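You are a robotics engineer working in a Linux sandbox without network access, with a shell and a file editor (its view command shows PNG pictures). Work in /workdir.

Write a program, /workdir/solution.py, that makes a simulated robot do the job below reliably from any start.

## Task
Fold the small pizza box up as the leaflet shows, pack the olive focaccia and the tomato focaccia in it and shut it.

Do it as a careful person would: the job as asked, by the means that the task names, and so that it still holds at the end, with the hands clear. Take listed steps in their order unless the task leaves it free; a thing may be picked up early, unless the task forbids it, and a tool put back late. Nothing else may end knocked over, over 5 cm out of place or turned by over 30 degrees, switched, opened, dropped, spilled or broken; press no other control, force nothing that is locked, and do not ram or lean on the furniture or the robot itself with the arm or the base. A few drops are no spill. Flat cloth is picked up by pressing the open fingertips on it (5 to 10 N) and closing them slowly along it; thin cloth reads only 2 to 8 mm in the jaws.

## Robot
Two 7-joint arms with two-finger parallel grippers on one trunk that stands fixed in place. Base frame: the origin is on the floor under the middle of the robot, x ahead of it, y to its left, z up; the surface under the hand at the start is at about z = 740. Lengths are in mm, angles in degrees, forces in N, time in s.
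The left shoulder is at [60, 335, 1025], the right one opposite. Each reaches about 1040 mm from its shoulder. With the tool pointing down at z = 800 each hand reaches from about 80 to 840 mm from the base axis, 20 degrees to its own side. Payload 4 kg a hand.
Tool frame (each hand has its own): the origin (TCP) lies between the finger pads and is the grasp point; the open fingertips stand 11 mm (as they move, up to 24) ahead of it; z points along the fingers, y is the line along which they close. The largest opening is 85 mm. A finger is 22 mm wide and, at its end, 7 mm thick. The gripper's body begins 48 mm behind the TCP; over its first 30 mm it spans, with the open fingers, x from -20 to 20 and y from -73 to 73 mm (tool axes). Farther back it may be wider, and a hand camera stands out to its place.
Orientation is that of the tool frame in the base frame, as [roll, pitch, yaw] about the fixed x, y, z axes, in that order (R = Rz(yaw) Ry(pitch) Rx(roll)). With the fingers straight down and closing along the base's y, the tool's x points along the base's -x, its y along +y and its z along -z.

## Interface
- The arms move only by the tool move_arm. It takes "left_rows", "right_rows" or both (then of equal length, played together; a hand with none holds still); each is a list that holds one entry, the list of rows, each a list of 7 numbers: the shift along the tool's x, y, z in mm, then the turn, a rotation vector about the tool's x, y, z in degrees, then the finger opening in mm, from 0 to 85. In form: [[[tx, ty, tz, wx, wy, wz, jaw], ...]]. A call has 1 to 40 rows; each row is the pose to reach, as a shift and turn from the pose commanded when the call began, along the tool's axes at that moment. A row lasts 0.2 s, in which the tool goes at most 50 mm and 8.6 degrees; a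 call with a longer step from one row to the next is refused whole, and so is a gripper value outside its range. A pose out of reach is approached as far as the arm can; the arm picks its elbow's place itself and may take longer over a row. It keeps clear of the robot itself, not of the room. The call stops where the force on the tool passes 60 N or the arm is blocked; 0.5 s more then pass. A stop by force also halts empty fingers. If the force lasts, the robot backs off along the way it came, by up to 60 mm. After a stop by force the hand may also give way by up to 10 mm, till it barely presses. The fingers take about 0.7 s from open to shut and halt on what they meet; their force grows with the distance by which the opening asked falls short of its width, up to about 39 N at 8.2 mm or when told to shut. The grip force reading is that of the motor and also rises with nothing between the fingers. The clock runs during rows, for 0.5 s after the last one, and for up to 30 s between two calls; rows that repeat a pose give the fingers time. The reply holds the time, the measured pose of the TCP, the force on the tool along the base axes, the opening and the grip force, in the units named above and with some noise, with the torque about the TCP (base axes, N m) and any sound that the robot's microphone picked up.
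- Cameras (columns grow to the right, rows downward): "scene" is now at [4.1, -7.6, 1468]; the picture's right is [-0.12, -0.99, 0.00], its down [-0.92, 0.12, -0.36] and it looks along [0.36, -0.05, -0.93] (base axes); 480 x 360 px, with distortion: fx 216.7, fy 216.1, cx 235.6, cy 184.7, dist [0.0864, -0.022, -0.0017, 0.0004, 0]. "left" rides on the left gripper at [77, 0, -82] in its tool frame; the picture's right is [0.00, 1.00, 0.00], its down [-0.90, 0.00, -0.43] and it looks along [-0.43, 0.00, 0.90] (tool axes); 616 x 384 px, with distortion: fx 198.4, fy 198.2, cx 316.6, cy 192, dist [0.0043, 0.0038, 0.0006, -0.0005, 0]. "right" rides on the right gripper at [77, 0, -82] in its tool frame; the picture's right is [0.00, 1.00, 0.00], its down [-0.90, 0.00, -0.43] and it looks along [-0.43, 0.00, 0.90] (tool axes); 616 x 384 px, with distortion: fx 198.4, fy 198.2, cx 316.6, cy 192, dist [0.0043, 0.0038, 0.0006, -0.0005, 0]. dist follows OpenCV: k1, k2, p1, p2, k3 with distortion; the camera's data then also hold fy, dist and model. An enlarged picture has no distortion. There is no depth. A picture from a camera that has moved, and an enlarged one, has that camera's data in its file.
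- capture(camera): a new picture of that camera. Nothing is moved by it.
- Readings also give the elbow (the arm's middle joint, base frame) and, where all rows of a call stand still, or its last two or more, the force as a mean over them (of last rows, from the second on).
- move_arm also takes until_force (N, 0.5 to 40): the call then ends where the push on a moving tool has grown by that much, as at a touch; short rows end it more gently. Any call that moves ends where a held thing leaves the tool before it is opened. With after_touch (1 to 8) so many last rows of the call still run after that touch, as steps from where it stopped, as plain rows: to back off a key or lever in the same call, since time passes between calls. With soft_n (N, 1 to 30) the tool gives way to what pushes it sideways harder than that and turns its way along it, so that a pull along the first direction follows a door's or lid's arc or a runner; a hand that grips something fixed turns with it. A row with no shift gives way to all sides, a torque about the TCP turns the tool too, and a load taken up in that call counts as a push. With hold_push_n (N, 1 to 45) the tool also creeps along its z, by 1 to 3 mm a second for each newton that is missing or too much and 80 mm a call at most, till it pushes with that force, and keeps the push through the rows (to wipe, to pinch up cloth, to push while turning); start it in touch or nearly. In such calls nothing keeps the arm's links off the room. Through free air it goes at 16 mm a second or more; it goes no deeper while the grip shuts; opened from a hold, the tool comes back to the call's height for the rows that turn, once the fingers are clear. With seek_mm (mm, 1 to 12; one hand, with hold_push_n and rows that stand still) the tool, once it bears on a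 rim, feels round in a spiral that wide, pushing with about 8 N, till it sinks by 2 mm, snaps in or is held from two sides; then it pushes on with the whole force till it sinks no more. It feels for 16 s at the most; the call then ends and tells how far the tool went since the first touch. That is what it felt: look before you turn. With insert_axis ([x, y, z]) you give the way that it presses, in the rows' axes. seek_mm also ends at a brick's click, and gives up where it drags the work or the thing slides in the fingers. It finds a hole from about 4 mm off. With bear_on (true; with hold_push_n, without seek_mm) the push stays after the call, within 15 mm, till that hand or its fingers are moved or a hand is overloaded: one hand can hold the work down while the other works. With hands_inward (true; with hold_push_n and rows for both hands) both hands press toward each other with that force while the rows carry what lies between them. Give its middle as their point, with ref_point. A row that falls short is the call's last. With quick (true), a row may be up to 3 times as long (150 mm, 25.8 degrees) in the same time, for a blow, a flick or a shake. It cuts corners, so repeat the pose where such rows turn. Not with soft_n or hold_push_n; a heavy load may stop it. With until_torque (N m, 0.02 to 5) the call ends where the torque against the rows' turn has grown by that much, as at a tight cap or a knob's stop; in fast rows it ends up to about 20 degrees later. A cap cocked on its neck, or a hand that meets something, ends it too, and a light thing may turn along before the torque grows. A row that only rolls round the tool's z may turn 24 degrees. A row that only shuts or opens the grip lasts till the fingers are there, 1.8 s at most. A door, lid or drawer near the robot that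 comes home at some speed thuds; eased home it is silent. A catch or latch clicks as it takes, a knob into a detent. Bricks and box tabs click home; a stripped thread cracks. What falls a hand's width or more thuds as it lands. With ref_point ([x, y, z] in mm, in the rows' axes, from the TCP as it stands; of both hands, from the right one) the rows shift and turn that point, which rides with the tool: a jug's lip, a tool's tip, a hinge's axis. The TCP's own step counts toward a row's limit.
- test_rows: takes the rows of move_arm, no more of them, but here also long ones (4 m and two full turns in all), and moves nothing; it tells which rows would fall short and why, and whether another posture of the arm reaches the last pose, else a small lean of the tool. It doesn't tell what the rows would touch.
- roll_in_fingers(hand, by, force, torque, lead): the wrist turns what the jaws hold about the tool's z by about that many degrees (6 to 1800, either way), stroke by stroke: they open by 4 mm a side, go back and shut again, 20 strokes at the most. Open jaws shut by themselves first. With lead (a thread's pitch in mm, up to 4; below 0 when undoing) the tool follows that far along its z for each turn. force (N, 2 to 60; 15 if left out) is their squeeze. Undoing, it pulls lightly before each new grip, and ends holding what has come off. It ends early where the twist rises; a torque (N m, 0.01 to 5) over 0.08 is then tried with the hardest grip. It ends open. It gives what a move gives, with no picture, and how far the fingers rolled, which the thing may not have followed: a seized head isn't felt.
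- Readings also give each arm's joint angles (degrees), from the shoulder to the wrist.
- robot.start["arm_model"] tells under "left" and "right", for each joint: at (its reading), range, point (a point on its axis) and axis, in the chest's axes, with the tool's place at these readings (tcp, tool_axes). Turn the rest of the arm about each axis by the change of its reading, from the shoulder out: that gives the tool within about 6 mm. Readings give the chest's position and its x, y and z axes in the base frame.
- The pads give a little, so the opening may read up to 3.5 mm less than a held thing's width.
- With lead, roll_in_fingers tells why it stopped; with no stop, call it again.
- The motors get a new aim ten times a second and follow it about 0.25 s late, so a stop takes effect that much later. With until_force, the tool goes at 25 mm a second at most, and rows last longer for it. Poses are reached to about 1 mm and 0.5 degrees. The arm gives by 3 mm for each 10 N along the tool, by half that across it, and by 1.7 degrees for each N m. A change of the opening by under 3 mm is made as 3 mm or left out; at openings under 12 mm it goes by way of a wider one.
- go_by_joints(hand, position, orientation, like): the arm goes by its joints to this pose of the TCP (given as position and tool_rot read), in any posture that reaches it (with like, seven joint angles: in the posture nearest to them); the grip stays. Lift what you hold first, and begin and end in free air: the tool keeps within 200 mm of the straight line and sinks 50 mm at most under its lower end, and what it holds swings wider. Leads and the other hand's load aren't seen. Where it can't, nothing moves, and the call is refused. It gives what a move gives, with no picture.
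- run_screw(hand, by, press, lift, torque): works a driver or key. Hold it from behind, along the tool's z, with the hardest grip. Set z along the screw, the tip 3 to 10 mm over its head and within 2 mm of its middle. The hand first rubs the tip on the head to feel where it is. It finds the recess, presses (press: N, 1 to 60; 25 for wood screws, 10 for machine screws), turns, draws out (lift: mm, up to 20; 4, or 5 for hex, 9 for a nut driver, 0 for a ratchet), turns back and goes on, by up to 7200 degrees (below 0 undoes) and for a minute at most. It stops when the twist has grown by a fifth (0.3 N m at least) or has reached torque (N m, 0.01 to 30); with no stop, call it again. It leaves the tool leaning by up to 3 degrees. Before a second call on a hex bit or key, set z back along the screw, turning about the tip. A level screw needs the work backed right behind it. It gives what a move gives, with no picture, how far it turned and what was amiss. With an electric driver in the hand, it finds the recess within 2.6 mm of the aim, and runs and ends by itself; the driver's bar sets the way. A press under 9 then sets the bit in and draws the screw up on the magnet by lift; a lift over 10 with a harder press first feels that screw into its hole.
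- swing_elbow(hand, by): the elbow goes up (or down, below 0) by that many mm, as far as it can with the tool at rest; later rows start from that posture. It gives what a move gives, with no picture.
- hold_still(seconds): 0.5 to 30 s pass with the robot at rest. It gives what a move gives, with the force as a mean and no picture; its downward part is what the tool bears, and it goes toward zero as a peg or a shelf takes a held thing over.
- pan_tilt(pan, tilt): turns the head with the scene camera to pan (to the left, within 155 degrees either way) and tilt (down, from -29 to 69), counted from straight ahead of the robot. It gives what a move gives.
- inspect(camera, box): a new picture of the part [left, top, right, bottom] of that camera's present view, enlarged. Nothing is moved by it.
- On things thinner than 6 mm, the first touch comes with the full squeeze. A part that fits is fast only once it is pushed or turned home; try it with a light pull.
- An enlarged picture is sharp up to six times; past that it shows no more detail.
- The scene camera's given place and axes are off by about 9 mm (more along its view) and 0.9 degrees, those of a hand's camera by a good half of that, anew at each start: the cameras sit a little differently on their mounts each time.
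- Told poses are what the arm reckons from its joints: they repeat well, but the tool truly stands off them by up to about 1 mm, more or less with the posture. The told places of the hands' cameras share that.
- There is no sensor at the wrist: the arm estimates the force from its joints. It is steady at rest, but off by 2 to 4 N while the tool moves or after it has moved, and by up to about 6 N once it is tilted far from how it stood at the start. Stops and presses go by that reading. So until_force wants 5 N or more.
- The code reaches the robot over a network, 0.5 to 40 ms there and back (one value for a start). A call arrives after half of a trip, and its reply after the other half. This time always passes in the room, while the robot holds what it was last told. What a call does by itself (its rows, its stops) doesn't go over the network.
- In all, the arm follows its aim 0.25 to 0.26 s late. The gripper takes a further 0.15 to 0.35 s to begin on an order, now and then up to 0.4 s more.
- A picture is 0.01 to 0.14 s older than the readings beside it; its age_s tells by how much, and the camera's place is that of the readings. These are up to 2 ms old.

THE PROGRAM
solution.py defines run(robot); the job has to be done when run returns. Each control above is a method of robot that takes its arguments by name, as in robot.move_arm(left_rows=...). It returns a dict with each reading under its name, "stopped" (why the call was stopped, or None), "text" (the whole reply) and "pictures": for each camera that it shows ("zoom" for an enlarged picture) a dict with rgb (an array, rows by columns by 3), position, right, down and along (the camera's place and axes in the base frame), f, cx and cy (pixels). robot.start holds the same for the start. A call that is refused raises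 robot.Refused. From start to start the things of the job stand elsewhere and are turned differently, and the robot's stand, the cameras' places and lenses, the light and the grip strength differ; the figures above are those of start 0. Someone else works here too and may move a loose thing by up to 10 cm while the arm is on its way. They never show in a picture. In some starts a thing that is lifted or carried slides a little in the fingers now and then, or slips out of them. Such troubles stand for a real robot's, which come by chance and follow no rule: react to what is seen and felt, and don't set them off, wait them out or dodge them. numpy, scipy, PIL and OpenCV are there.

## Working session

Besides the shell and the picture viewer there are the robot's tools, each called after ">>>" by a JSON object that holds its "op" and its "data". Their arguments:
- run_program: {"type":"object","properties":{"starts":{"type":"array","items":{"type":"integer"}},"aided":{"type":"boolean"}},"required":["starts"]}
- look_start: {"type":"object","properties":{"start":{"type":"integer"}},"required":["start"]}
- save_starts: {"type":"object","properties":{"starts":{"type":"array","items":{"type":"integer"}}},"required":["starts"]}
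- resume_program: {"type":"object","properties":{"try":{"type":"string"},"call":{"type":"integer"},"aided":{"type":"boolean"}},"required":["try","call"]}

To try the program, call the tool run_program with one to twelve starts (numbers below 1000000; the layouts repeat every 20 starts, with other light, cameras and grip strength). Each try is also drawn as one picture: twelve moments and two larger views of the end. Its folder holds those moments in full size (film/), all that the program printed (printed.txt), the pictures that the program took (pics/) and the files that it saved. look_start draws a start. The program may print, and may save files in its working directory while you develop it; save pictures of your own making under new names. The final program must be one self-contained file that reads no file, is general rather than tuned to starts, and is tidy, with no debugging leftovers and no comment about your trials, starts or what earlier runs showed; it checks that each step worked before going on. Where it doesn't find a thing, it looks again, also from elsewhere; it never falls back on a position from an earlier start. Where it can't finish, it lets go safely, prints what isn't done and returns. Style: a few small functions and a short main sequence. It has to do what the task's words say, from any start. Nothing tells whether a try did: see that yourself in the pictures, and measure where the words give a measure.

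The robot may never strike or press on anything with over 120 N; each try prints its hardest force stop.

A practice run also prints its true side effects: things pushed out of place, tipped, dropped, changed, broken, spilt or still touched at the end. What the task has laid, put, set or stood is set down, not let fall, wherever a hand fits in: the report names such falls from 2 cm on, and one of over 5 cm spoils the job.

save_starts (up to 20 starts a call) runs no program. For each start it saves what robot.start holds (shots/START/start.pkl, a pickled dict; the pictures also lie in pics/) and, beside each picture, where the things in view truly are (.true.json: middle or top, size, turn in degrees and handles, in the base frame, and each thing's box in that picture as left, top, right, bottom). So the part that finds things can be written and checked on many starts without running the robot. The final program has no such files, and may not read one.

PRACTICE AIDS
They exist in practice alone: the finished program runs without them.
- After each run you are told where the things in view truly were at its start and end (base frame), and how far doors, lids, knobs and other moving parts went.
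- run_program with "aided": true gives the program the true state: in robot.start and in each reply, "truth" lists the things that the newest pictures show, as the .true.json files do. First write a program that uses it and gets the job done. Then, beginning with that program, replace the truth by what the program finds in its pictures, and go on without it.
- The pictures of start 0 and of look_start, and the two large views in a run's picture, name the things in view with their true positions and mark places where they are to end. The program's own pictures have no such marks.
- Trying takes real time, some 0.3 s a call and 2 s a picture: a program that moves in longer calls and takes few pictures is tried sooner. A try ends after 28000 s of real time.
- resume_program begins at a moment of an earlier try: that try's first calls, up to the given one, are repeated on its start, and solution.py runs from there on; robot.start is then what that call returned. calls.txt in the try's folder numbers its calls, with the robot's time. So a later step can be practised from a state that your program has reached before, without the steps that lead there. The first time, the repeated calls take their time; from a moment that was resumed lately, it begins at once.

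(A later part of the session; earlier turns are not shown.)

```bash
cd /workdir; cat src/a_geom.py src/b_arms.py
```

```text
"""Fold the small pizza box, pack the two focaccias in it and shut it.

Box frame: origin on the table under the middle of the base, X toward the right side, Y toward the lid.
A waypoint is a pair (tool pose, finger opening).
Folded card springs back by about half, so panels that must stand alone are creased well past square.
"""
import contextlib
import itertools
import re

import cv2
import numpy as np
from scipy import ndimage
from scipy.optimize import least_squares
from scipy.spatial.transform import Rotation
from scipy.stats import siegelslopes

TABLE = 740.
CARD = 3.
FOCACCIA_HEIGHT = 19.
HANDS = ('left', 'right')
SIDE = {-1: 'left', 1: 'right'}
OTHER = {'left': 'right', 'right': 'left'}
SHOULDER = {'left': np.array([60., 335., 1025.]), 'right': np.array([60., -335., 1025.])}
BASE = np.eye(4)


class Snag(Exception):
    """A step did not go as planned."""


# ---------------------------------------------------------------- geometry

def sin(degrees):
    return np.sin(np.radians(degrees))


def cos(degrees):
    return np.cos(np.radians(degrees))


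def unit(vector):
    return np.asarray(vector, float) / np.linalg.norm(vector)


def spin(axis, degrees):
    return Rotation.from_rotvec(unit(axis) * np.radians(degrees)).as_matrix()


def pose(position, rotation=np.eye(3)):
    matrix = np.eye(4)
    matrix[:3, :3], matrix[:3, 3] = rotation, position
    return matrix


def planar(x, y, yaw, z=0.):
    return pose([x, y, z], spin([0, 0, 1], yaw))


def place_of(frame):
    """The x, y and yaw of a frame that lies flat."""
    return np.array([*frame[:2, 3], np.degrees(np.arctan2(frame[1, 0], frame[0, 0]))])


def change_to(frame, place):
    """The shift and the shortest turn that bring a flat frame to a place."""
    change = place - place_of(frame)
    return np.array([*change[:2], (change[2] + 180) % 360 - 180])


def apply(frame, points):
    return np.asarray(points, float) @ frame[:3, :3].T + frame[:3, 3]


def carried(places, points):
    """Where the points of a thing lie, for each of an array of its places (x, y, yaw) on the table."""
    x, y, yaw = np.moveaxis(places[..., None, :], -1, 0)
    u, v, z = np.transpose(points)[:3]
    return np.stack([x + u * cos(yaw) - v * sin(yaw), y + u * sin(yaw) + v * cos(yaw), TABLE + z + 0 * x], -1)


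def grid(*axes):
    return np.stack(np.meshgrid(*axes), -1).reshape(-1, len(axes))


def mirrored(half):
    return half + [(-x, y) for x, y in reversed(half)]


# Panel: (parent, point of the hinge, direction away from the hinge, outline), as the blank lies flat.
PANELS = {
    'base': (None, (0, 0), (1, 0), mirrored([(89, -81), (89, 82)])),
    'front wall': ('base', (0, -81), (0, -1), mirrored([(90.5, -81), (90.5, -130)])),
    'wall top': ('front wall', (0, -130), (0, -1), mirrored([(87, -130), (87, -137)])),
    'inner wall': ('wall top', (0, -137), (0, -1), mirrored([(87, -137), (83.5, -185), (66, -188)])),
    'back wall': ('base', (0, 82), (0, 1), mirrored([(90.5, 82), (90.5, 131)])),
    'lid': ('back wall', (0, 131), (0, 1), mirrored([(84.5, 131), (84.5, 284)])),
    'lid flap': ('lid', (0, 284), (0, 1), mirrored([(79.5, 284), (67.5, 324.5)])),
}
PANELS.update({
    f'{side} {name}': (parent.format(side), (s * hinge[0], hinge[1]), (s * away[0], away[1]),
                       [(s * x, y) for x, y in outline])
    for s, side in SIDE.items() for name, parent, hinge, away, outline in (
        ('side', 'base', (89, 0), (1, 0), [(89, -78), (138.5, -78), (138.5, 78.5), (89, 78.5)]),
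        ('front ear', '{} side', (0, -78), (0, -1),
         [(92, -78), (136.5, -78), (136.5, -118), (127.5, -137.5), (92, -137.5)]),
        ('back ear', '{} side', (0, 78.5), (0, 1),
         [(92.5, 78.5), (136, 78.5), (136, 114), (126, 134.5), (92.5, 134.5)]),
        ('lid wing', 'lid', (84.5, 0), (1, 0),
         [(84.5, 137), (91, 138), (98.5, 142), (109.5, 153), (117.5, 165), (125.3, 182), (125.3, 261), (84.5, 277)]))})


def panel_frames(box, folds):
    """What carries each panel from its place in the flat blank, for a box frame and the angles of the creases."""
    frames = {}
    for name, (parent, hinge, away, _) in PANELS.items():
        pivot, turn = np.array([*hinge, CARD / 2]), spin([away[1], -away[0], 0], folds.get(name, 0))
        frames[name] = frames.get(parent, box) @ pose(pivot - turn @ pivot, turn)
    return np.array(list(frames.values()))


def slabs(box, folds):
    """The corners of both faces of every panel."""
    return [apply(frame, [[(x, y, z) for x, y in outline] for z in (0, CARD)])
            for frame, (*_, outline) in zip(panel_frames(box, folds), PANELS.values())]


def lid_point(wall, lid, along, inward=0.):
    """A point of the lid in the box frame, for the angles of the back wall and the lid."""
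    slope = wall + lid
    return np.array([0, 82 + 49 * cos(wall) + along * cos(slope) - inward * sin(slope),
                     CARD / 2 + 49 * sin(wall) + along * sin(slope) + inward * cos(slope)])


# ---------------------------------------------------------------- moving

DOWN = np.diag([1., -1., -1.])
# The camera's bearing is kept within a full turn from this one, so that the wrist never winds past its stop.
LEAST_BEARING = {'left': -220., 'right': -140.}
CLEAR_HEIGHT = TABLE + 140


def lean(toward, degrees, camera):
    """A tool rotation: fingers down, the wrist leaning toward one (x, y) direction, the camera toward another."""
    z = -unit([*toward, 0]) * sin(degrees) - [0, 0, cos(degrees)]
    x = unit([*camera, 0] - z * (z[:2] @ camera))
    return np.column_stack([x, np.cross(z, x), z])


def tip(jaw):
    """How far the fingertips stand ahead of the TCP."""
    return np.sqrt(57 ** 2 - (jaw / 2 - 5.5) ** 2) - 32.7


def tips_at(frame, rotation, jaw, point, offset=(0, 0)):
    """The waypoint that puts the middle of the fingertips, offset along the tool's x and y, at a point of a frame."""
    return frame @ pose(point - rotation @ [*offset, tip(jaw)], rotation), jaw


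def pad_at(frame, rotation, jaw, point, toward):
    """The waypoint that puts the end of the pad that lies toward an (x, y) direction at a point of a frame."""
    return tips_at(frame, rotation, jaw, point, (0, np.sign(rotation[:2, 1] @ toward) * jaw / 2))


def shifted(waypoint, shift):
    return pose(shift) @ waypoint[0], waypoint[1]


def with_jaw(waypoint, jaw):
    return waypoint[0], jaw


def to_coordinates(hand, tool):
    """Position, tilt from straight down (a rotation vector) and the camera's bearing, in mm and degrees."""
    axis = np.cross([0, 0, -1], tool[:3, 2])
    tilt = axis / max(np.linalg.norm(axis), 1e-9) * np.degrees(np.arctan2(np.linalg.norm(axis), -tool[2, 2]))
    x, y, _ = Rotation.from_rotvec(-tilt, degrees=True).apply(tool[:3, 0].copy())
    least = LEAST_BEARING[hand]
    return np.array([*tool[:3, 3], *tilt[:2], (np.degrees(np.arctan2(y, x)) - least) % 360 + least])


def from_coordinates(values):
    tilt = Rotation.from_rotvec([*values[3:5], 0], degrees=True).as_matrix()
    return pose(values[:3], tilt @ spin([0, 0, 1], values[5]) @ DOWN)


def step_between(start, end):
    """The shift and the turn that lead from one tool pose to another, in the axes of the first."""
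    change = np.linalg.inv(start) @ end
    return change[:3, 3], Rotation.from_matrix(change[:3, :3]).as_rotvec(degrees=True)


class Arms:
    """Both arms, moved along waypoints."""

    def __init__(self, robot):
        self.robot, self.state = robot, robot.start
        self.goal = {hand: (self.tool(hand), min(85., self.opening(hand))) for hand in HANDS}

    def tool(self, hand):
        rotation = Rotation.from_euler('xyz', self.state[f'{hand}_tool_rot'], degrees=True)
        return pose(self.state[f'{hand}_position'], rotation.as_matrix())

    def force(self, hand):
        return np.array(self.state[f'{hand}_contact_force'])

    def opening(self, hand):
        return float(self.state[f'{hand}_opening'])

    def lifted(self, hand, height=CLEAR_HEIGHT):
        return shifted(self.goal[hand], [0, 0, max(0, height - self.goal[hand][0][2, 3])])

    def wait(self, seconds):
        self.state = self.robot.hold_still(seconds=seconds)

    def unwind(self):
        """Turn the cameras ahead and the elbows outward: then the wrists can roll and the hands work side by side."""
        for s, hand in SIDE.items():
            self.state = self.robot.go_by_joints(hand=hand, position=[430, -s * 230, 1080], orientation=[180, 0, 0],
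                                                 like=[-25, 24, -68, 85, 22, 85, -43])
            self.goal[hand] = self.tool(hand), 85

    def spread(self):
        """Swing the elbows back out, with the hands where they are."""
        for hand in HANDS:
            with contextlib.suppress(self.robot.Refused):
                self.state = self.robot.go_by_joints(
                    hand=hand, position=self.state[f'{hand}_position'], orientation=self.state[f'{hand}_tool_rot'],
                    like=[-25, 55, -80, 85, 38, 66, self.state[f'{hand}_joint angles'][6]])
                self.goal[hand] = self.tool(hand), self.goal[hand][1]

    def divide(self, ways, step, turn):
        """Cut the waypoints of the hands into rows of at most step mm and turn degrees, played together."""
        rows, last = [], dict(self.goal)
        for index in range(max(map(len, ways.values()))):
            ends = {hand: way[min(index, len(way) - 1)] for hand, way in ways.items()}
            spans = {hand: (to_coordinates(hand, last[hand][0]), to_coordinates(hand, ends[hand][0])) for hand in ways}
            count = int(np.ceil(max(max(np.linalg.norm((b - a)[:3]) / step, np.linalg.norm((b - a)[3:]) / turn, .1)
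                                    for a, b in spans.values()) - 1e-6))
            rows += [{hand: (from_coordinates(a + (b - a) * k / count), ends[hand][1]) for hand, (a, b) in spans.items()}
                     for k in range(1, count + 1)]
            last = ends
        return rows

    def send(self, rows):
        """Play as many rows as fit into one call; returns their number."""
        steps = {hand: [] for hand in rows[0]}
        for row in rows[:40]:
            moves = {hand: step_between(self.goal[hand][0], tool) for hand, (tool, _) in row.items()}
            if max(np.linalg.norm(turn) for _, turn in moves.values()) > 160:
                break
            for hand, (shift, turn) in moves.items():
                steps[hand].append([float(value) for value in (*shift, *turn, row[hand][1])])
        self.state = self.robot.move_arm(**{f'{hand}_rows': [rows] for hand, rows in steps.items()})
        count = min(map(len, steps.values()))
        self.goal.update(rows[count - 1])
        return count

    def go(self, ways, step=45., turn=8., carrying=False):
        """Move the hands along their waypoints; a stop or a pose well out of reach is a snag."""
        rows, hitches = self.divide(ways, step, turn), 0
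        while rows:
            count = self.send(rows)
            stop, short = self.state['stopped'], re.search(r'.*row (\d+):.*short by ([\d.]+).*', self.state['text'])
            if not stop and not short:
                rows = rows[count:]
                continue
            meant, hitches = dict(self.goal), hitches + 1
            self.goal.update({hand: (self.tool(hand), meant[hand][1]) for hand in (HANDS if stop else ways)})
            # Card that only lay against both fingers also counts as a held thing.
            if stop and 'held thing left' in stop and not carrying and hitches < 6:
                rest = rows[int(re.search(r'row (\d+)', stop)[1]) - 1:]
            elif not stop and float(short[2]) < 12 and hitches < 4:
                rest = rows[int(short[1]):]
            else:
                raise Snag(stop or short[0])
            rows = self.divide({hand: [row.get(hand, meant[hand]) for row in rest] for hand in HANDS}, step, turn)

    def move(self, hand, way, **options):
        self.go({hand: way}, **options)

    def let_go(self):
        """Open the hands a little and draw them back; the one that presses hardest goes last, as the card may spring."""
        for hand in sorted(HANDS, key=lambda hand: self.force(hand)[2]):
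            loose = self.tool(hand), min(85, self.opening(hand) + 12)
            with contextlib.suppress(Snag):
                self.move(hand, [loose] * 4 + [shifted(loose, -70 * loose[0][:3, 2])], step=15)

    def press(self, hand, hold, force, bias=(0, 0, 0)):
        """Press on the card at hold(height) with about that force, using the give of the arm."""
        def sunk(depth):
            to_shoulder = unit((SHOULDER[hand] - hold(5)[0][:3, 3]) * [1, 1, 0])
            return shifted(hold(5), to_shoulder * depth / 4 - [0, 0, depth])

        depth, stiffness = 10, 2.6
        self.move(hand, [hold(8), sunk(depth)], step=7)
        for _ in range(2):
            felt, before = self.force(hand)[2], depth
            depth = np.clip(depth + (force - felt) / stiffness, 6, 32)
            self.move(hand, [shifted(sunk(depth), bias)], step=5)
            if depth > before + 2:
                stiffness = np.clip((self.force(hand)[2] - felt) / (depth - before), 1.6, 4)
```

```bash
cd /workdir; cat src/c_vision.py src/d_plan.py
```

```text
# ---------------------------------------------------------------- seeing

CELL = 4.
MAP_CORNER, MAP_SHAPE = np.array([-100., -600.]), (330, 380)


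def map_points(z):
    """The base-frame points of the table map, at height z."""
    x, y = np.indices(MAP_SHAPE) * CELL + MAP_CORNER[:, None, None]
    return np.dstack([x, y, np.full_like(x, z)])


def fill(shape, polygons):
    """A mask of the convex hulls of point sets given as (column, row)."""
    mask = np.zeros(shape, np.uint8)
    for points in polygons:
        cv2.fillConvexPoly(mask, cv2.convexHull(np.int32(np.round(points.reshape(-1, 2) * 16))), 1, shift=4)
    return mask


def sample(image, pixels):
    return ndimage.map_coordinates(image, [pixels[..., 1], pixels[..., 0]], order=1)


class View:
    """A picture, with its colours measured against the white of the table."""

    def __init__(self, picture, mount=BASE):
        self.told = pose(picture['position'], np.column_stack([picture[k] for k in ('right', 'down', 'along')]))
        self.frame = self.told @ mount
        self.lens = np.array([[picture['f'], 0, picture['cx']], [0, picture.get('fy', picture['f']), picture['cy']],
                              [0, 0, 1]])
        rgb = cv2.undistort(np.asarray(picture['rgb']), self.lens, np.array(picture.get('dist', [0.] * 5)))
        rgb = cv2.GaussianBlur(rgb.astype(np.float32), (0, 0), .7) + 2
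        rgb /= np.median(rgb[rgb[..., 2] >= np.percentile(rgb[..., 2], 80)], axis=0)
        self.light = rgb[..., 0]
        self.brown = np.log(rgb[..., 0] / rgb[..., 2])
        self.red = np.log(rgb[..., 0] / rgb[..., 1])
        self.clear = ndimage.minimum_filter(self.light, 3) > np.where(self.brown > .4, .12, .22)
        # +1 on card, -1 on the bare table, 0 where a finger or something dark is in the way.
        self.card = np.clip(self.brown / .15 - 1.4, -1, 1) * self.clear

    def project(self, points, frame=None):
        seen = apply(np.linalg.inv(self.frame if frame is None else frame), points) @ self.lens.T
        return seen[..., :2] / np.maximum(seen[..., 2:], 1)

    def silhouette(self, corners):
        return fill(self.card.shape, [self.project(slab) for slab in corners])

    def evidence(self, edge):
        """How each pixel speaks for the box: the board and the floor are brown too, so brown beside white counts most."""
        table = self.silhouette([apply(edge, grid([8, 900], [-700, 700], [0]))])
        return self.card * table * np.where(ndimage.minimum_filter(self.card, 13) < -.5, 1, .15)

    def shadow(self, points):
        """Where points appear on the table, in cells of the table map as (column, row)."""
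        eye = self.frame[:3, 3]
        on_table = eye + (points - eye) * (eye[2] - TABLE) / (eye[2] - points[..., 2:])
        return ((on_table[..., :2] - MAP_CORNER) / CELL)[..., ::-1]

    def on_map(self, image, z=TABLE):
        return sample(image.astype(np.float32), self.project(map_points(z)))


def search_box(views, box, folds, reach, turns):
    """The place within reach of box, turned by one of turns, where its silhouette covers the most card."""
    maps = [view.on_map(view.card * (view.brown < .62)) for view in views]
    shifts = np.hypot(*(np.indices(MAP_SHAPE) - np.array(MAP_SHAPE)[:, None, None] // 2)) * CELL
    found = []
    for turn in turns:
        corners, score = slabs(box @ planar(0, 0, turn), folds), 0
        for view, card in zip(views, maps):
            inside = fill(MAP_SHAPE, [view.shadow(slab) for slab in corners])
            pattern = 2. * inside - cv2.dilate(inside, np.ones((13, 13)))
            score = score + cv2.filter2D(card, -1, pattern, borderType=cv2.BORDER_CONSTANT)
        cell = np.unravel_index(np.argmax(np.where(shifts <= reach, score, -np.inf)), MAP_SHAPE)
        found.append((score[cell], turn, *((cell - np.array(MAP_SHAPE) // 2) * CELL)))
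    _, turn, dx, dy = max(found)
    return pose([dx, dy, 0]) @ box @ planar(0, 0, turn)


def outline_points(view, corners):
    """Points on the edges of the silhouette, with the panel and the outward direction in the picture at each."""
    points, panels, normals = [], [], []
    for panel, slab in enumerate(corners):
        middle = view.project(slab.mean(axis=(0, 1)))
        for start, end in zip(slab.swapaxes(0, 1), np.roll(slab, -1, 1).swapaxes(0, 1)):
            count = int(np.linalg.norm(end[0] - start[0]) / 6)
            first, last = view.project([start[0], end[0]])
            normal = unit((last - first)[::-1] * [1, -1] + 1e-9)
            normal *= np.sign(normal @ (first - middle))
            face = np.argmax(view.project((start + end) / 2) @ normal)
            points += list(np.linspace(start[face], end[face], count + 2)[1:-1])
            panels += [panel] * count
            normals += [normal] * count
    points, panels, normals = map(np.array, (points, panels, normals))
    ahead = view.project(points)[:, None] + normals[:, None] * np.array([2.5, 4, 6])[:, None]
    free = sample(view.silhouette(corners), ahead).max(axis=1) == 0
    return points[free], panels[free], normals[free]


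def find_edges(view, corners, reach):
    """Outline points, their panels and normals, and the pixels within reach where the card really ends."""
    points, panels, normals = outline_points(view, corners)
    offsets = np.arange(-reach - 3, reach + 3.1, .5)
    lines = view.project(points)[:, None] + normals[:, None] * offsets[:, None]
    brown = sample(np.minimum(view.brown, .45), lines)
    drop = -ndimage.gaussian_filter1d(brown, 2, order=1)
    rows, peak = np.arange(len(points)), 6 + np.argmax(drop[:, 6:-6], axis=1)
    before, at, after = (drop[rows, peak + k] for k in (-1, 0, 1))
    exact = offsets[peak] + .25 * (before - after) / np.minimum(before - 2 * at + after, -1e-6)
    clear = sample(view.clear.astype(np.float32), lines)
    good = ((brown[rows, peak - 6] > .28) & (brown[rows, peak + 6] < .2) & (at >= np.maximum(before, after))
            & (clear[rows, peak - 6] * clear[rows, peak + 6] > .99))
    return [part[good] for part in (points, panels, normals, view.project(points) + normals * exact[:, None])]


def nudge(values):
    return pose(values[:3], Rotation.from_rotvec(values[3:], degrees=True).as_matrix())


def fit_box(views, box, folds, loose=(), cameras=()):
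    """Refine the box frame and the loose creases on the edges; returns them and the share of the outline that agrees.

    cameras lists groups of views taken by one camera, whose seat on its mount is then fitted as well.
    """
    softness = np.array([20] * 3 + [2] * len(loose) + [7, 7, 7, 1, 1, 1] * len(cameras))

    def changed(values):
        shift, bends, seats = np.split(values, [3, 3 + len(loose)])
        seats = {view: view.told @ nudge(seat) for seat, group in zip(seats.reshape(-1, 6), cameras) for view in group}
        return (box @ planar(*shift), {**folds, **{name: folds[name] + bend for name, bend in zip(loose, bends)}},
                [seats.get(view, view.frame) for view in views])

    def misses(values):
        *shape, frames = changed(values)
        moves = panel_frames(*shape) @ np.linalg.inv(panel_frames(box, folds))
        gaps = [values / softness]
        for view, frame, (points, panels, normals, pixels) in zip(views, frames, edges):
            moved = np.einsum('nij,nj->ni', moves[panels, :3, :3], points) + moves[panels, :3, 3]
            gap = np.sum((view.project(moved, frame) - pixels) * normals, axis=1)
            gaps.append(np.sign(gap) * np.sqrt(np.log1p((4 * gap / reach) ** 2)) * reach / 4)
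        return np.concatenate(gaps)

    for reach in (12, 6, 3):
        edges = [find_edges(view, slabs(box, folds), reach) for view in views]
        fit = least_squares(misses, np.zeros(len(softness)), x_scale=softness)
        box, folds, frames = changed(fit.x)
        for view, frame in zip(views, frames):
            view.frame = frame
    expected = sum(len(outline_points(view, slabs(box, folds))[0]) for view in views)
    return box, folds, np.sum(abs(fit.fun[len(softness):]) < 1) / expected


def read_folds(evidence, box, assumed, meant):
    """Turn the creases, up to the angles meant, till the silhouette fits best; returns how well, the box and the folds."""
    def score(folds):
        corners = slabs(box, folds)
        return (sum(np.sum(image * view.silhouette(corners)) for view, image in evidence.items())
                - sum(abs(folds[name] - assumed[name]) for name in meant))

    folds = assumed
    for group in [list(meant)[:2], *([name] for name in meant)]:
        choices = itertools.product(*(np.arange(meant[name] + 5, -40, -5 * len(group)) for name in group))
        folds = max([folds] + [{**folds, **dict(zip(group, angles))} for angles in choices], key=score)
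    return score(folds), box, folds


def explain(views, edge, box, folds, meant):
    """The box frame and the folds that the pictures show, be it that a step has done what it meant or nothing."""
    evidence = {view: view.evidence(edge) for view in views}
    guesses = [read_folds(evidence, place, assumed, meant)
               for assumed in ({**folds, **meant}, {**dict.fromkeys(meant, 0), **folds})
               for place in (box, search_box(views, box, assumed, 130, range(-24, 25, 6)))]
    _, box, folds = max(guesses, key=lambda guess: guess[0])
    return fit_box(views, box, folds, [name for name, angle in folds.items() if name in meant or angle != 90])


def patches(mask, smallest, largest):
    """The cells of each connected patch of a mask whose size lies between the limits."""
    labels, count = ndimage.label(mask)
    sizes = np.bincount(labels.ravel(), minlength=count + 1)
    return [labels == k for k in range(1, count + 1) if smallest <= sizes[k] <= largest]


def find_table_edge(view):
    """A frame on the near edge of the table, its x pointing onto the table; the white front of the top adds a cell."""
    white = view.on_map(view.clear & (view.brown < .2) & (view.light > .55)) > .5
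    white = ndimage.binary_opening(white, np.ones((10, 1)))
    x, y = map_points(TABLE)[:, 0, 0], map_points(TABLE)[0, :, 1]
    first = x[np.argmax(white & (x > 150)[:, None], axis=0)]
    usable = (first > 160) & (first < 420) & (y > -450) & (y < 550)
    slope, offset = siegelslopes(first[usable], y[usable])
    return planar(offset + CELL, 0, -np.degrees(np.arctan(slope)), TABLE)


def depth_on_table(edge, points):
    return apply(np.linalg.inv(edge), points)[..., 0]


# Spots on the leaflet, across from its middle and up from its lower edge: on the drawings, and between them.
DRAWN = [(-175, 62), (-140, 62), (-65, 55), (10, 55), (-28, 80), (-28, 30), (100, 28), (100, 72), (150, 28), (150, 72),
         (-165, 130), (-65, 130), (40, 145), (135, 145), (-165, 215), (-130, 240), (-65, 215), (70, 245)]
PLAIN = [(-100, 60), (45, 55), (74, 55), (178, 28), (178, 72), (-157, 5), (-28, 3), (125, 2), (-100, 125), (0, 125),
         (-60, 92), (10, 92), (125, 98), (-100, 205), (0, 205), (-180, 175)]


def find_leaflet(view, edge):
    """The frame at the middle of the lower edge of the leaflet, which leans back by 27 degrees, or None."""
    places = grid(np.arange(160, 600, 8) + edge[0, 3], np.arange(-700, 900, 8), np.arange(-123, -56, 3))
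    ink = np.clip(view.brown, 0, .6) * ndimage.gaussian_filter(view.light > .15, 1, output=float)
    drawn, plain = (sample(ink, view.project(carried(places, [(u, w * sin(27), w * cos(27)) for u, w in spots]))).mean(-1)
                    for spots in (DRAWN, PLAIN))
    best = np.argmax(drawn - 1.5 * plain)
    return planar(*places[best], TABLE) if drawn[best] - 1.5 * plain[best] > .17 else None


def find_focaccias(view, top, around, reach):
    """Frames (Y lengthwise) of the focaccias near a point whose tops lie at that height, the reddest last."""
    steps = np.arange(-reach, reach, 1.5)
    points = np.dstack(np.broadcast_arrays(around[0] + steps[:, None], around[1] + steps, top))
    brown, light, red = (sample(image, view.project(points)) for image in (view.brown, view.light, view.red))
    crust = ndimage.binary_opening(ndimage.binary_fill_holes((brown > .68) & (light > .38)), np.ones((7, 7)))
    found = []
    for patch in sorted(patches(crust, 1400, 3800), key=lambda patch: np.percentile(red[patch], 95)):
        middle, size, turn = cv2.minAreaRect(np.float32(points[patch][:, :2]))
        oblong = 36 < min(size) < 70 and 92 < max(size) < 135 and patch.sum() * 1.5 ** 2 > .8 * np.prod(size)
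        if oblong and np.median(red[patch] / brown[patch].clip(.1)) > .28:
            found.append(planar(*middle, turn if size[0] < size[1] else turn + 90, top))
    return found


# ---------------------------------------------------------------- making room

WRIST_REACH = (232., 735.)
# Card that juts over the edge of the table is seen less well, which counts like a gap this narrow.
OVERHANG = 14.
# Balls that cover a hand and its camera, as (x, y, z, radius) in the tool frame.
HAND_BALLS = np.array([(77, -28, -82, 24), (77, 28, -82, 24), (0, -38, -65, 32), (0, 38, -65, 32), (0, 0, -130, 50),
                       (0, 0, -210, 50), (0, 0, -310, 50)], float)


def footprint(folds):
    """Points round the outside of the box."""
    corners = np.concatenate([slab[0] for slab in slabs(BASE, folds)])
    hull = cv2.convexHull(np.float32(corners[:, :2]))[:, 0]
    return np.array([(x, y, 0) for start, end in zip(hull, np.roll(hull, -1, 0))
                     for x, y in np.linspace(start, end, 2 + int(np.linalg.norm(end - start) / 30))[1:]])


class Room:
    """What stands round the box: the table's edge, the leaflet and anything else that is not white."""

    def __init__(self, edge, leaflet):
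        self.edge, self.leaflet, self.distance = edge, leaflet, None

    def map_clutter(self, view, corners):
        own = cv2.dilate(fill(MAP_SHAPE, [view.shadow(slab) for slab in corners]), np.ones((5, 5)))
        clutter = (view.on_map(view.card) > .3) & (own == 0) & (depth_on_table(self.edge, map_points(TABLE)) > 20)
        self.distance = CELL * ndimage.distance_transform_edt(~ndimage.binary_opening(clutter, np.ones((5, 5))))

    def clearance(self, points):
        cells = ((points[..., :2] - MAP_CORNER) / CELL)[..., ::-1]
        gap = np.hypot(sample(self.distance, cells), 3 * np.maximum(points[..., 2] - TABLE - 30, 0))
        if self.leaflet is None:
            return gap
        x, y, z = np.moveaxis(apply(np.linalg.inv(self.leaflet), points), -1, 0)
        beyond = np.stack([abs(x) - 210, np.maximum(z * sin(27) - y * cos(27), y - 193), z - 265])
        return np.minimum(gap, np.linalg.norm(np.maximum(beyond, 0), axis=0) + np.minimum(beyond.max(axis=0), 0))

    def margins(self, places, folds, poses, support):
        """The spare room, in mm, of the box, of the point that the table must bear and of the arms at their poses."""
        outline = carried(places, footprint(folds))
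        spare = [self.clearance(outline), 4 * depth_on_table(self.edge, carried(places, [support])),
                 np.maximum(4 * depth_on_table(self.edge, outline), OVERHANG)]
        for hand, (tool, jaw) in poses:
            balls = np.vstack([[(0, side * jaw / 2, tip(jaw) - 15, 17) for side in (-1, 1)], HAND_BALLS])
            centres = carried(places, apply(tool, balls[:, :3]))
            own, other = (np.linalg.norm(centres[:, -1:] - SHOULDER[side], axis=-1) for side in (hand, OTHER[hand]))
            from_edge = np.hypot(depth_on_table(self.edge, centres[:, :2]), centres[:, :2, 2] - TABLE - 15)
            spare += [self.clearance(centres) - balls[:, 3], centres[..., 0] - balls[:, 3] - 95, 4 * (from_edge - 10),
                      2 * np.minimum(own - WRIST_REACH[0], WRIST_REACH[1] - own), other - 160]
        return np.array([part.min(axis=-1) for part in spare])

    def discomfort(self, places, *work):
        return np.sum(np.maximum(30 - self.margins(places, *work), 0) ** 3, axis=0) / 100 + abs(places[:, 2] + 90)

    def best_place(self, box, *work):
        """The place (x, y, yaw) of the box that leaves the hands most room for the work."""
        places = grid(np.arange(340, 580, 8), np.arange(0, 360, 8), np.arange(-102, -77, 4))
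        travel = np.linalg.norm(places[:, :2] - box[:2, 3], axis=1)
        return places[np.argmin(self.discomfort(places, *work) + travel / 20)]

    def next_place(self, box, folds, goal):
        """The end of the next straight stroke on a roomy way to the goal; where it is tight, strokes are short."""
        cell, start = np.array([12., 12., 3.]), goal - change_to(box, goal)
        first = np.floor(np.minimum(start - goal, 0) / cell) - [10, 10, 3]
        shape = np.int32(np.maximum(start - goal, 0) / cell - first) + [11, 11, 4]
        places = goal + (np.stack(np.indices(shape), -1) + first) * cell
        spare = np.minimum(self.clearance(carried(places, footprint(folds))).min(axis=-1),
                           depth_on_table(self.edge, carried(places, [(0, 0, 0)]))[..., 0] - 60)
        toll = (np.maximum(24 - spare, 0) / 6) ** 2
        steps = np.linalg.norm(np.indices((3, 3, 3)) - 1, axis=0)
        to_go = np.where(np.all(places == goal, axis=-1), 0, 1e6)
        for _ in range(80):
            to_go = np.minimum(to_go, toll / 2 + ndimage.grey_erosion(to_go + toll / 2, structure=-steps))
        strokes = (places - start) / cell
        lines = [np.moveaxis((start - goal) / cell - first + strokes * share, -1, 0) for share in (.1, .3, .5, .7, .9)]
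        tolls = np.mean([ndimage.map_coordinates(toll, line, order=1) for line in lines], axis=0)
        cost = .85 * (np.linalg.norm(strokes, axis=-1) + abs(strokes).max(axis=-1) * tolls) + to_go
        stray = np.linalg.norm(strokes * [1.2, 1.2, 2], axis=-1)
        cost[(stray > np.clip(spare, 12, 26)) | ((stray < 2) & (to_go > 0))] = np.inf
        return places[np.unravel_index(np.argmin(cost), shape)]


def side_work():
    """The outermost hand poses of folding the sides, the ears and the front wall, and the point to be borne."""
    poses = [('right', tips_at(BASE, lean([0, -1], 5, [-1, 0]), 50, [0, -164, 0])),
             ('right', tips_at(BASE, lean([.25, -1], 31, [-1, 0]), 85, [20, -45, 65]))]
    for s, hand in SIDE.items():
        poses += [(hand, tips_at(BASE, lean([s, 0], degrees, camera), jaw, [s * x, y, z]))
                  for degrees, camera, jaw, x, y, z in ((5, [0, 1], 50, 122, 0, 0), (24, [0, 1], 50, 45, 0, 15),
                                                        (3, [s, 0], 0, 132, 108, 18), (3, [s, 0], 0, 132, -108, 18),
                                                        (3, [s, 0], 0, 73, 116, 120), (3, [s, 0], 0, 50, 92, 18))]
    return poses, (0, -135, 0)


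def lid_work():
    """The same for folding and shutting the lid."""
    poses = [('left', tips_at(BASE, lean([0, 1], 5, [-1, 0]), 50, [-25, 309, z])) for z in (0, 120)]
    poses += [('left', tips_at(BASE, lean([-1, 0], 15, [-1, 0]), 80, [-10, 284, 14])),
              ('left', tips_at(BASE, lean([0, 1], 0, [-1, 0]), 85, [0, 310, 130])),
              ('right', tips_at(BASE, lean([4, 1], 60, [-4, -1]), 0, [68, -124, 70])),
              ('right', tips_at(BASE, lean([3, -1], 19, [0, -1]), 0, [20, -136, 85]))]
    for s, hand in SIDE.items():
        poses += [(hand, tips_at(BASE, lean([s, 0], degrees, camera), jaw, [s * x, 222, z]))
                  for degrees, camera, jaw, x, z in ((5, [0, 1], 50, 109, 0), (24, [0, 1], 50, 45, 15),
                                                     (22, [s, 0], 70, 10, 0), (5, [0, 1], 50, 88, 120))]
    return poses, (0, -86, 0)
```

```bash
cd /workdir; cat src/e_job.py src/f_fold.py
```

```text
# ---------------------------------------------------------------- finding and placing the box

class Job:
    """The robot, with what it knows of the box and of the room round it."""

    def __init__(self, robot):
        self.robot, self.arms = robot, Arms(robot)
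        self.mounts = dict.fromkeys(('scene', *HANDS), BASE)
        self.box, self.folds, self.room, self.held_at = None, {}, None, None

    def view(self, camera):
        return View(self.robot.capture(camera=camera)['pictures'][camera], self.mounts[camera])

    def views_from_above(self, ahead=False, middle=70):
        """Both hand cameras look straight down on the box, turned toward each other or ahead."""
        ways = {}
        for s, hand in SIDE.items():
            camera = np.array([1, 0] if ahead else [0, s])
            spot = apply(self.box, [0, middle, 223]) + [0, -s * 110, 0] - np.array([*camera, 0]) * 35
            ways[hand] = [self.arms.lifted(hand)] + [(pose(spot, lean(-camera, 25, camera)), 85)] * 2
        self.arms.go(ways)
        self.arms.spread()
        return [self.view(hand) for hand in HANDS]

    def look(self, meant=()):
        """Find the box again and read the creases that were meant to reach the given angles."""
        for middle in (70, 0, 120):
            views = self.views_from_above(middle=middle)
            box, folds, share = explain(views, self.room.edge, self.box, self.folds, dict(meant))
            if share > .3:
                self.box, self.folds = box, folds
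                return
        raise Snag('the box is not seen clearly')

    def hold_down(self, helper, hold, force, worker, start, bias=(0, 0, 0)):
        """Bring the worker to start(25) while the helper presses the card on the table."""
        self.arms.go({hand: [self.arms.lifted(hand), at(120), at(25)] for hand, at in ((worker, start), (helper, hold))})
        self.held_at = hold(5)[0][:3, 3]
        self.arms.press(helper, hold, force, self.box[:3, :3] @ bias)
        self.follow(helper)

    def follow(self, helper):
        """The box shifts with the fingers that press on it."""
        before, self.held_at = self.held_at, self.arms.tool(helper)[:3, 3]
        self.box = pose((self.held_at - before) * [1, 1, 0]) @ self.box


def find_blank(job):
    """Find the flat blank, and measure on it how the three cameras sit on their mounts; returns the views taken."""
    job.arms.unwind()
    for pan in (8, -15, 30):
        job.robot.pan_tilt(pan=pan, tilt=60)
        overview = job.view('scene')
        job.box = search_box([overview], planar(500, 0, 0, TABLE), {}, 450, range(-180, 180, 5))
        cameras = [*zip(job.views_from_above(ahead=True), job.views_from_above()), [job.view('scene')]]
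        views = [view for group in cameras for view in group]
        job.box = search_box(views[:4], job.box, {}, 130, range(-6, 7, 3))
        job.box, _, share = fit_box(views, job.box, {}, cameras=cameras)
        if share > .5:
            for name, (view, *_) in zip((*HANDS, 'scene'), cameras):
                job.mounts[name] = np.linalg.inv(view.told) @ view.frame
            overview.frame = overview.told @ job.mounts['scene']
            return [overview, *cameras[2], *cameras[0]]
    raise Snag('the flat box is not found')


def survey(job, views):
    """Find the edge of the table and, in the first of the views that shows it, the leaflet."""
    edge = find_table_edge(views[0])
    leaflets = (find_leaflet(view, edge) for view in views)
    job.room = Room(edge, next((frame for frame in leaflets if frame is not None), None))


def drag_blank(job, place):
    """Slide the flat blank under a fingertip of each hand; it lags behind them, most of all in turning."""
    start, change = place_of(job.box), change_to(job.box, place) * [1.12, 1.12, 1.2]

    def tips(s, share, z):
        spot = [0, 20, z] + spin([0, 0, 1], -start[2] - change[2] / 2) @ [0, -s * 114, 0]
        rotation = spin([0, 0, 1], change[2] * (share - .5)) @ lean([0, -s], 12, [0, s])
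        return tips_at(BASE, rotation, 0, apply(planar(*start + change * share, TABLE), spot))

    for step, stops in ((45, [(0, 100), (0, 20)]), (7, [(0, 8), (0, -1)]),
                        (14, [(share, -1) for share in np.linspace(0, 1, 7)[1:]] + [(1, 20)])):
        job.arms.go({hand: [tips(s, *stop) for stop in stops] for s, hand in SIDE.items()}, step=step)
    job.box = planar(*place, TABLE)


def carry_tray(job, place):
    """Slide the box by its locked front wall."""
    def tips(box, z, jaw):
        return tips_at(box, lean([0, -1], 0, [-1, 0]), jaw, [0, -77.5, z])

    start, job.box = job.box, planar(*place, TABLE)
    job.arms.move('right', [tips(start, 130, 40), tips(start, 25, 40)])
    job.arms.move('right', [with_jaw(tips(start, 25, 9), 0)] * 4)
    job.arms.move('right', [with_jaw(tips(job.box, 26, 9), 0)] * 2, step=20, turn=4)
    job.arms.move('right', [with_jaw(tips(job.box, 26, 9), 40)] * 4 + [tips(job.box, 130, 40)])


def make_room(job, work, shift):
    """Move the box to where the hands have room for the coming work."""
    job.room.map_clutter(job.view('scene'), slabs(job.box, job.folds))
    for _ in range(16):
        goal = job.room.best_place(job.box, job.folds, *work)
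        here, there = job.room.discomfort(np.array([place_of(job.box), goal]), job.folds, *work)
        if here < 1.15 * there + 10 or np.all(abs(change_to(job.box, goal)) < [6, 6, 3]):
            return
        shift(job, job.room.next_place(job.box, job.folds, goal))
        job.look()
    raise Snag('the box does not go to a free place')


# ---------------------------------------------------------------- folding

def holder(job, toward, degrees, camera, jaw, x, y):
    return lambda z: tips_at(job.box, lean(toward, degrees, camera), jaw, [x, y, z])


def crease(job, name, hand, hold, width, top, middle=(0, 0), pause=0, tilt=24):
    """Lift a flat panel by its edge with one finger pad and bend it over to about top degrees."""
    arms, now = job.arms, job.folds.get(name, 0)
    _, pivot, away, _ = PANELS[name]
    hinge = planar(*np.add(pivot, middle), np.degrees(np.arctan2(away[1], away[0])))
    outside, radius = width * cos(now) + 9, .68 * width

    def pad(x, z, degrees=5, jaw=50):
        return pad_at(job.box @ hinge, lean([1, 0], degrees, [0, sum(away)]), jaw, [x, 0, z], [1, 0])

    def edge(angle, bite, drop):
        return pad(width * cos(angle) - bite, width * sin(angle) - drop)

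    def face(angle):
        degrees, jaw = (np.interp(angle, [90, 135], span) for span in ([8, tilt], [50, 34]))
        return pad(radius * cos(angle + 6), 1.5 + radius * sin(angle + 6), degrees, jaw)

    job.hold_down(OTHER[hand], hold, 38, hand, lambda z: pad(outside, z), [3 * away[0], 3 * away[1], 0])
    if now < 12:
        arms.move(hand, [pad(outside, 6), pad(outside, -3.5)], step=7)
        arms.move(hand, [edge(0, 14, 3.5)], step=5)
        arms.move(hand, [edge(angle, 14, 3.5) for angle in range(4, 45, 4)])
        if arms.force(hand) @ (job.box @ hinge)[:3, 0] < 5:
            raise Snag(f'the edge of the {name} slipped off the finger')
    arms.move(hand, [pad(outside - 1, 22), pad(outside - 1, 2)], step=12)
    arms.move(hand, [pad(outside - 16, 2)] + [edge(angle, 8, width * .29) for angle in range(26, 67, 8) if angle > now]
              + [face(angle) for angle in np.linspace(85, min(top, 138), 6)], step=7)
    if top > 138:
        arms.move(hand, [pad(-radius, z, tilt, 34) for z in (16, np.interp(top, [150, 165, 172], [14, 0, -4]))], step=3)
    if pause:
        arms.wait(pause)
    arms.move(hand, [face(min(top, 130)), pad(0, radius, 10), pad(27, radius, 5), pad(28, 75, 5)], step=14)


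def fold_side(job, s):
    crease(job, f'{SIDE[s]} side', SIDE[s], holder(job, [-s, 0], 22, [-s, 0], 70, 5 * s, 0), 49.5, 165, pause=4)


def fold_ears(job, s):
    """Sweep both ears of a side in with the shut fingertips."""
    arms, hand = job.arms, SIDE[s]

    def tips(end, angle, z=18, radius=42):
        return tips_at(job.box, lean([s, 0], 3, [s, 0]), 0,
                       [s * (91 - radius * sin(angle)), end * (78 + radius * cos(angle)), z])

    outside = min(job.folds[f'{hand} front ear'], job.folds[f'{hand} back ear'], -20) - 27
    job.hold_down(OTHER[hand], holder(job, [-s, 0], 25, [-s, 0], 16, -25 * s, 0), 15, hand,
                  lambda z: tips(-1, outside, max(z, 80), 50))
    for end in (-1, 1):
        arms.move(hand, [tips(end, outside, 80, 50), tips(end, outside, 22, 50)], step=25)
        arms.move(hand, [tips(end, angle) for angle in (-20, 0, 25, 50, 75, 100, 126)], step=10)
        arms.move(hand, [tips(end, angle) for angle in (100, 70, 45, 25)] + [tips(end, 25, 80)], step=18)


def base_holder(job):
    return holder(job, [0, 1], 15, [0, 1], 50, 0, 40)


def curl_front(job):
    """Curl the inner wall over, so that a finger can come down on it once the front wall stands."""
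    crease(job, 'inner wall', 'right', base_holder(job), 48, 150, pause=2, tilt=10)


def front_pad(job, y, z, degrees, jaw):
    """The outer pad of the right hand, y from the hinge of the front wall; the wrist leans away from the left arm."""
    rotation = lean([0, -1], degrees, [-1, 0]) @ spin([0, 1, 0], 18 - max(degrees, 0) / 3)
    return pad_at(job.box, rotation, jaw, [20, y - 81, z + 2.5], [0, -1])


def raise_front(job):
    """Push the front wall up with the outer pad, until the inner finger hangs over the inner wall."""
    def pad(angle, gap=0, above=0):
        return front_pad(job, np.interp(angle, [0, 45, 88], [9, 5, -4]) - 56 * cos(angle + 6) - gap,
                         56 * sin(angle + 6) - np.interp(angle, [0, 88], [4, 13]) + above,
                         np.interp(angle, [0, 88], [15, 30]), 85)

    first = max(job.folds.get('front wall', 0) - 12, 0)
    job.hold_down('left', base_holder(job), 35, 'right', lambda z: pad(first, 35, z - 12), (0, -3, 0))
    job.arms.move('right', [pad(first, 21), pad(first, 15, -1)], step=8)
    job.arms.move('right', [pad(first)], step=5)
    for angles in ((5, 10, 15, 20, 28, 36, 44), (52, 60, 68, 76, 82, 88)):
        job.arms.move('right', [pad(max(angle, first)) for angle in angles], step=8)


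def pinch_front(job, z, degrees, gap, jaw):
    y = min(0, (52 - z) * np.tan(np.radians(degrees))) - 1.5
    return with_jaw(front_pad(job, y, z, degrees, gap), jaw)


def double_front(job):
    """Bring the inner wall down over the ears and pinch it shut; rocking the hand eases its tabs over the base."""
    for stop in ((-3, 44, 30, 44), (-9, 40, 18, 40), (-9, 33, 8, 34), (-7, 26, 0, 32)):
        job.follow('left')
        job.arms.move('right', [front_pad(job, *stop)] * 2, step=6)
        if job.arms.force('right')[2] > 29:
            raise Snag('the inner wall sits on the ears')
    job.follow('left')
    for stop in ((12, -12, 32, 32), (14, -12, 22, 22), (14, -12, 16, 10), (11, -6, 13, 0), (9, 0, 9, 0), (8, 5, 9, 0),
                 (8, 0, 9, 0)):
        job.arms.move('right', [pinch_front(job, *stop)] * 3, step=6)
    if not 6 < job.arms.opening('right') < 12.5:
        raise Snag('the inner wall does not close on the ears')


def lock_front(job):
    """Press on the wall top with the left hand, which drives the tabs into their slots."""
    def top(z, y=-77):
        return tips_at(job.box, lean([-1, 0], 35, [0, 1]), 0, [-55, y, 55 + z])

    arms = job.arms
    arms.move('right', [pinch_front(job, 2, 0, 9, 0)], step=5)
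    arms.move('left', [shifted(arms.goal['left'], [0, 0, 25])], step=10)
    arms.move('left', [top(45, 20), top(35), top(15)], step=25)
    arms.press('left', top, 46)
    arms.move('right', [pinch_front(job, 12, 0, 9, 30)] * 4 + [pinch_front(job, 80, 0, 30, 30)], step=20)
    arms.wait(2)
    arms.move('left', [top(15)], step=12)


def fold_front(job):
    raise_front(job)
    job.folds.update(dict.fromkeys(('wall top', 'inner wall', 'left front ear', 'right front ear'), 90))
    double_front(job)
    lock_front(job)


def fold_wing(job, s):
    crease(job, f'{SIDE[s]} lid wing', SIDE[s], holder(job, [-s, 0], 22, [-s, 0], 70, -10 * s, 222), 40.8, 172, (0, 222),
           pause=3)


def fold_flap(job):
    """Crease the flap only a little: its spring is what keeps the lid shut."""
    crease(job, 'lid flap', 'left', holder(job, [1, 0], 22, [1, 0], 70, 22, 215), 40.5, 115, (-28, 0))


def tuck_back_ear(job, s):
    """Crease a back ear past square, so that the back wall cannot catch on it."""
    def tips(angle, z=22):
        return tips_at(job.box, lean([s, 0], 3, [0, 1]), 0, [s * (89 - 42 * sin(angle)), 78 + 42 * cos(angle), z])

    job.hold_down(SIDE[-s], holder(job, [-s, 0], 25, [-s, 0], 16, -25 * s, -5), 15, SIDE[s], lambda z: tips(40, z))
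    job.arms.move(SIDE[s], [tips(angle) for angle in range(45, 151, 15)], step=10)
    job.arms.wait(1.5)
    job.arms.move(SIDE[s], [tips(angle) for angle in (125, 100, 75, 55)] + [tips(50, 90)], step=18)
    job.folds[f'{SIDE[s]} back ear'] = 95


def raise_back(job):
    """Pinch the flap and swing the lid up by it, until the back wall stands upright behind its ears."""
    arms = job.arms

    def tips(angle, jaw=0, height=14):
        tilt = .4 * angle - 3
        point = lid_point(angle, min(angle / 4, 12), 153) + [-10, -height * sin(tilt), height * cos(tilt)]
        return tips_at(job.box, spin([1, 0, 0], tilt) @ lean([-1, 0], 15, [-1, 0]), jaw, point)

    for s in (-1, 1):
        tuck_back_ear(job, s)
    job.look()
    first = job.folds.get('back wall', 0)
    job.hold_down('right', holder(job, [.35, -1], 22, [-1, 0], 0, 10, 5), 30, 'left', lambda z: tips(first, 80, z - 3))
    arms.move('left', [tips(first)] * 5)
    for last in (35, 90):
        arms.move('left', [tips(angle) for angle in np.arange(first, last + 1, 5)])
        if np.linalg.norm(arms.force('left')) > 12:
            raise Snag('the back wall is caught on an ear')
        first = last
    arms.wait(5)
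    arms.move('left', [tips(angle) for angle in range(85, 49, -5)])
    arms.move('left', [with_jaw(tips(50), 60)] * 4 + [tips(50, 60, 70)])
```

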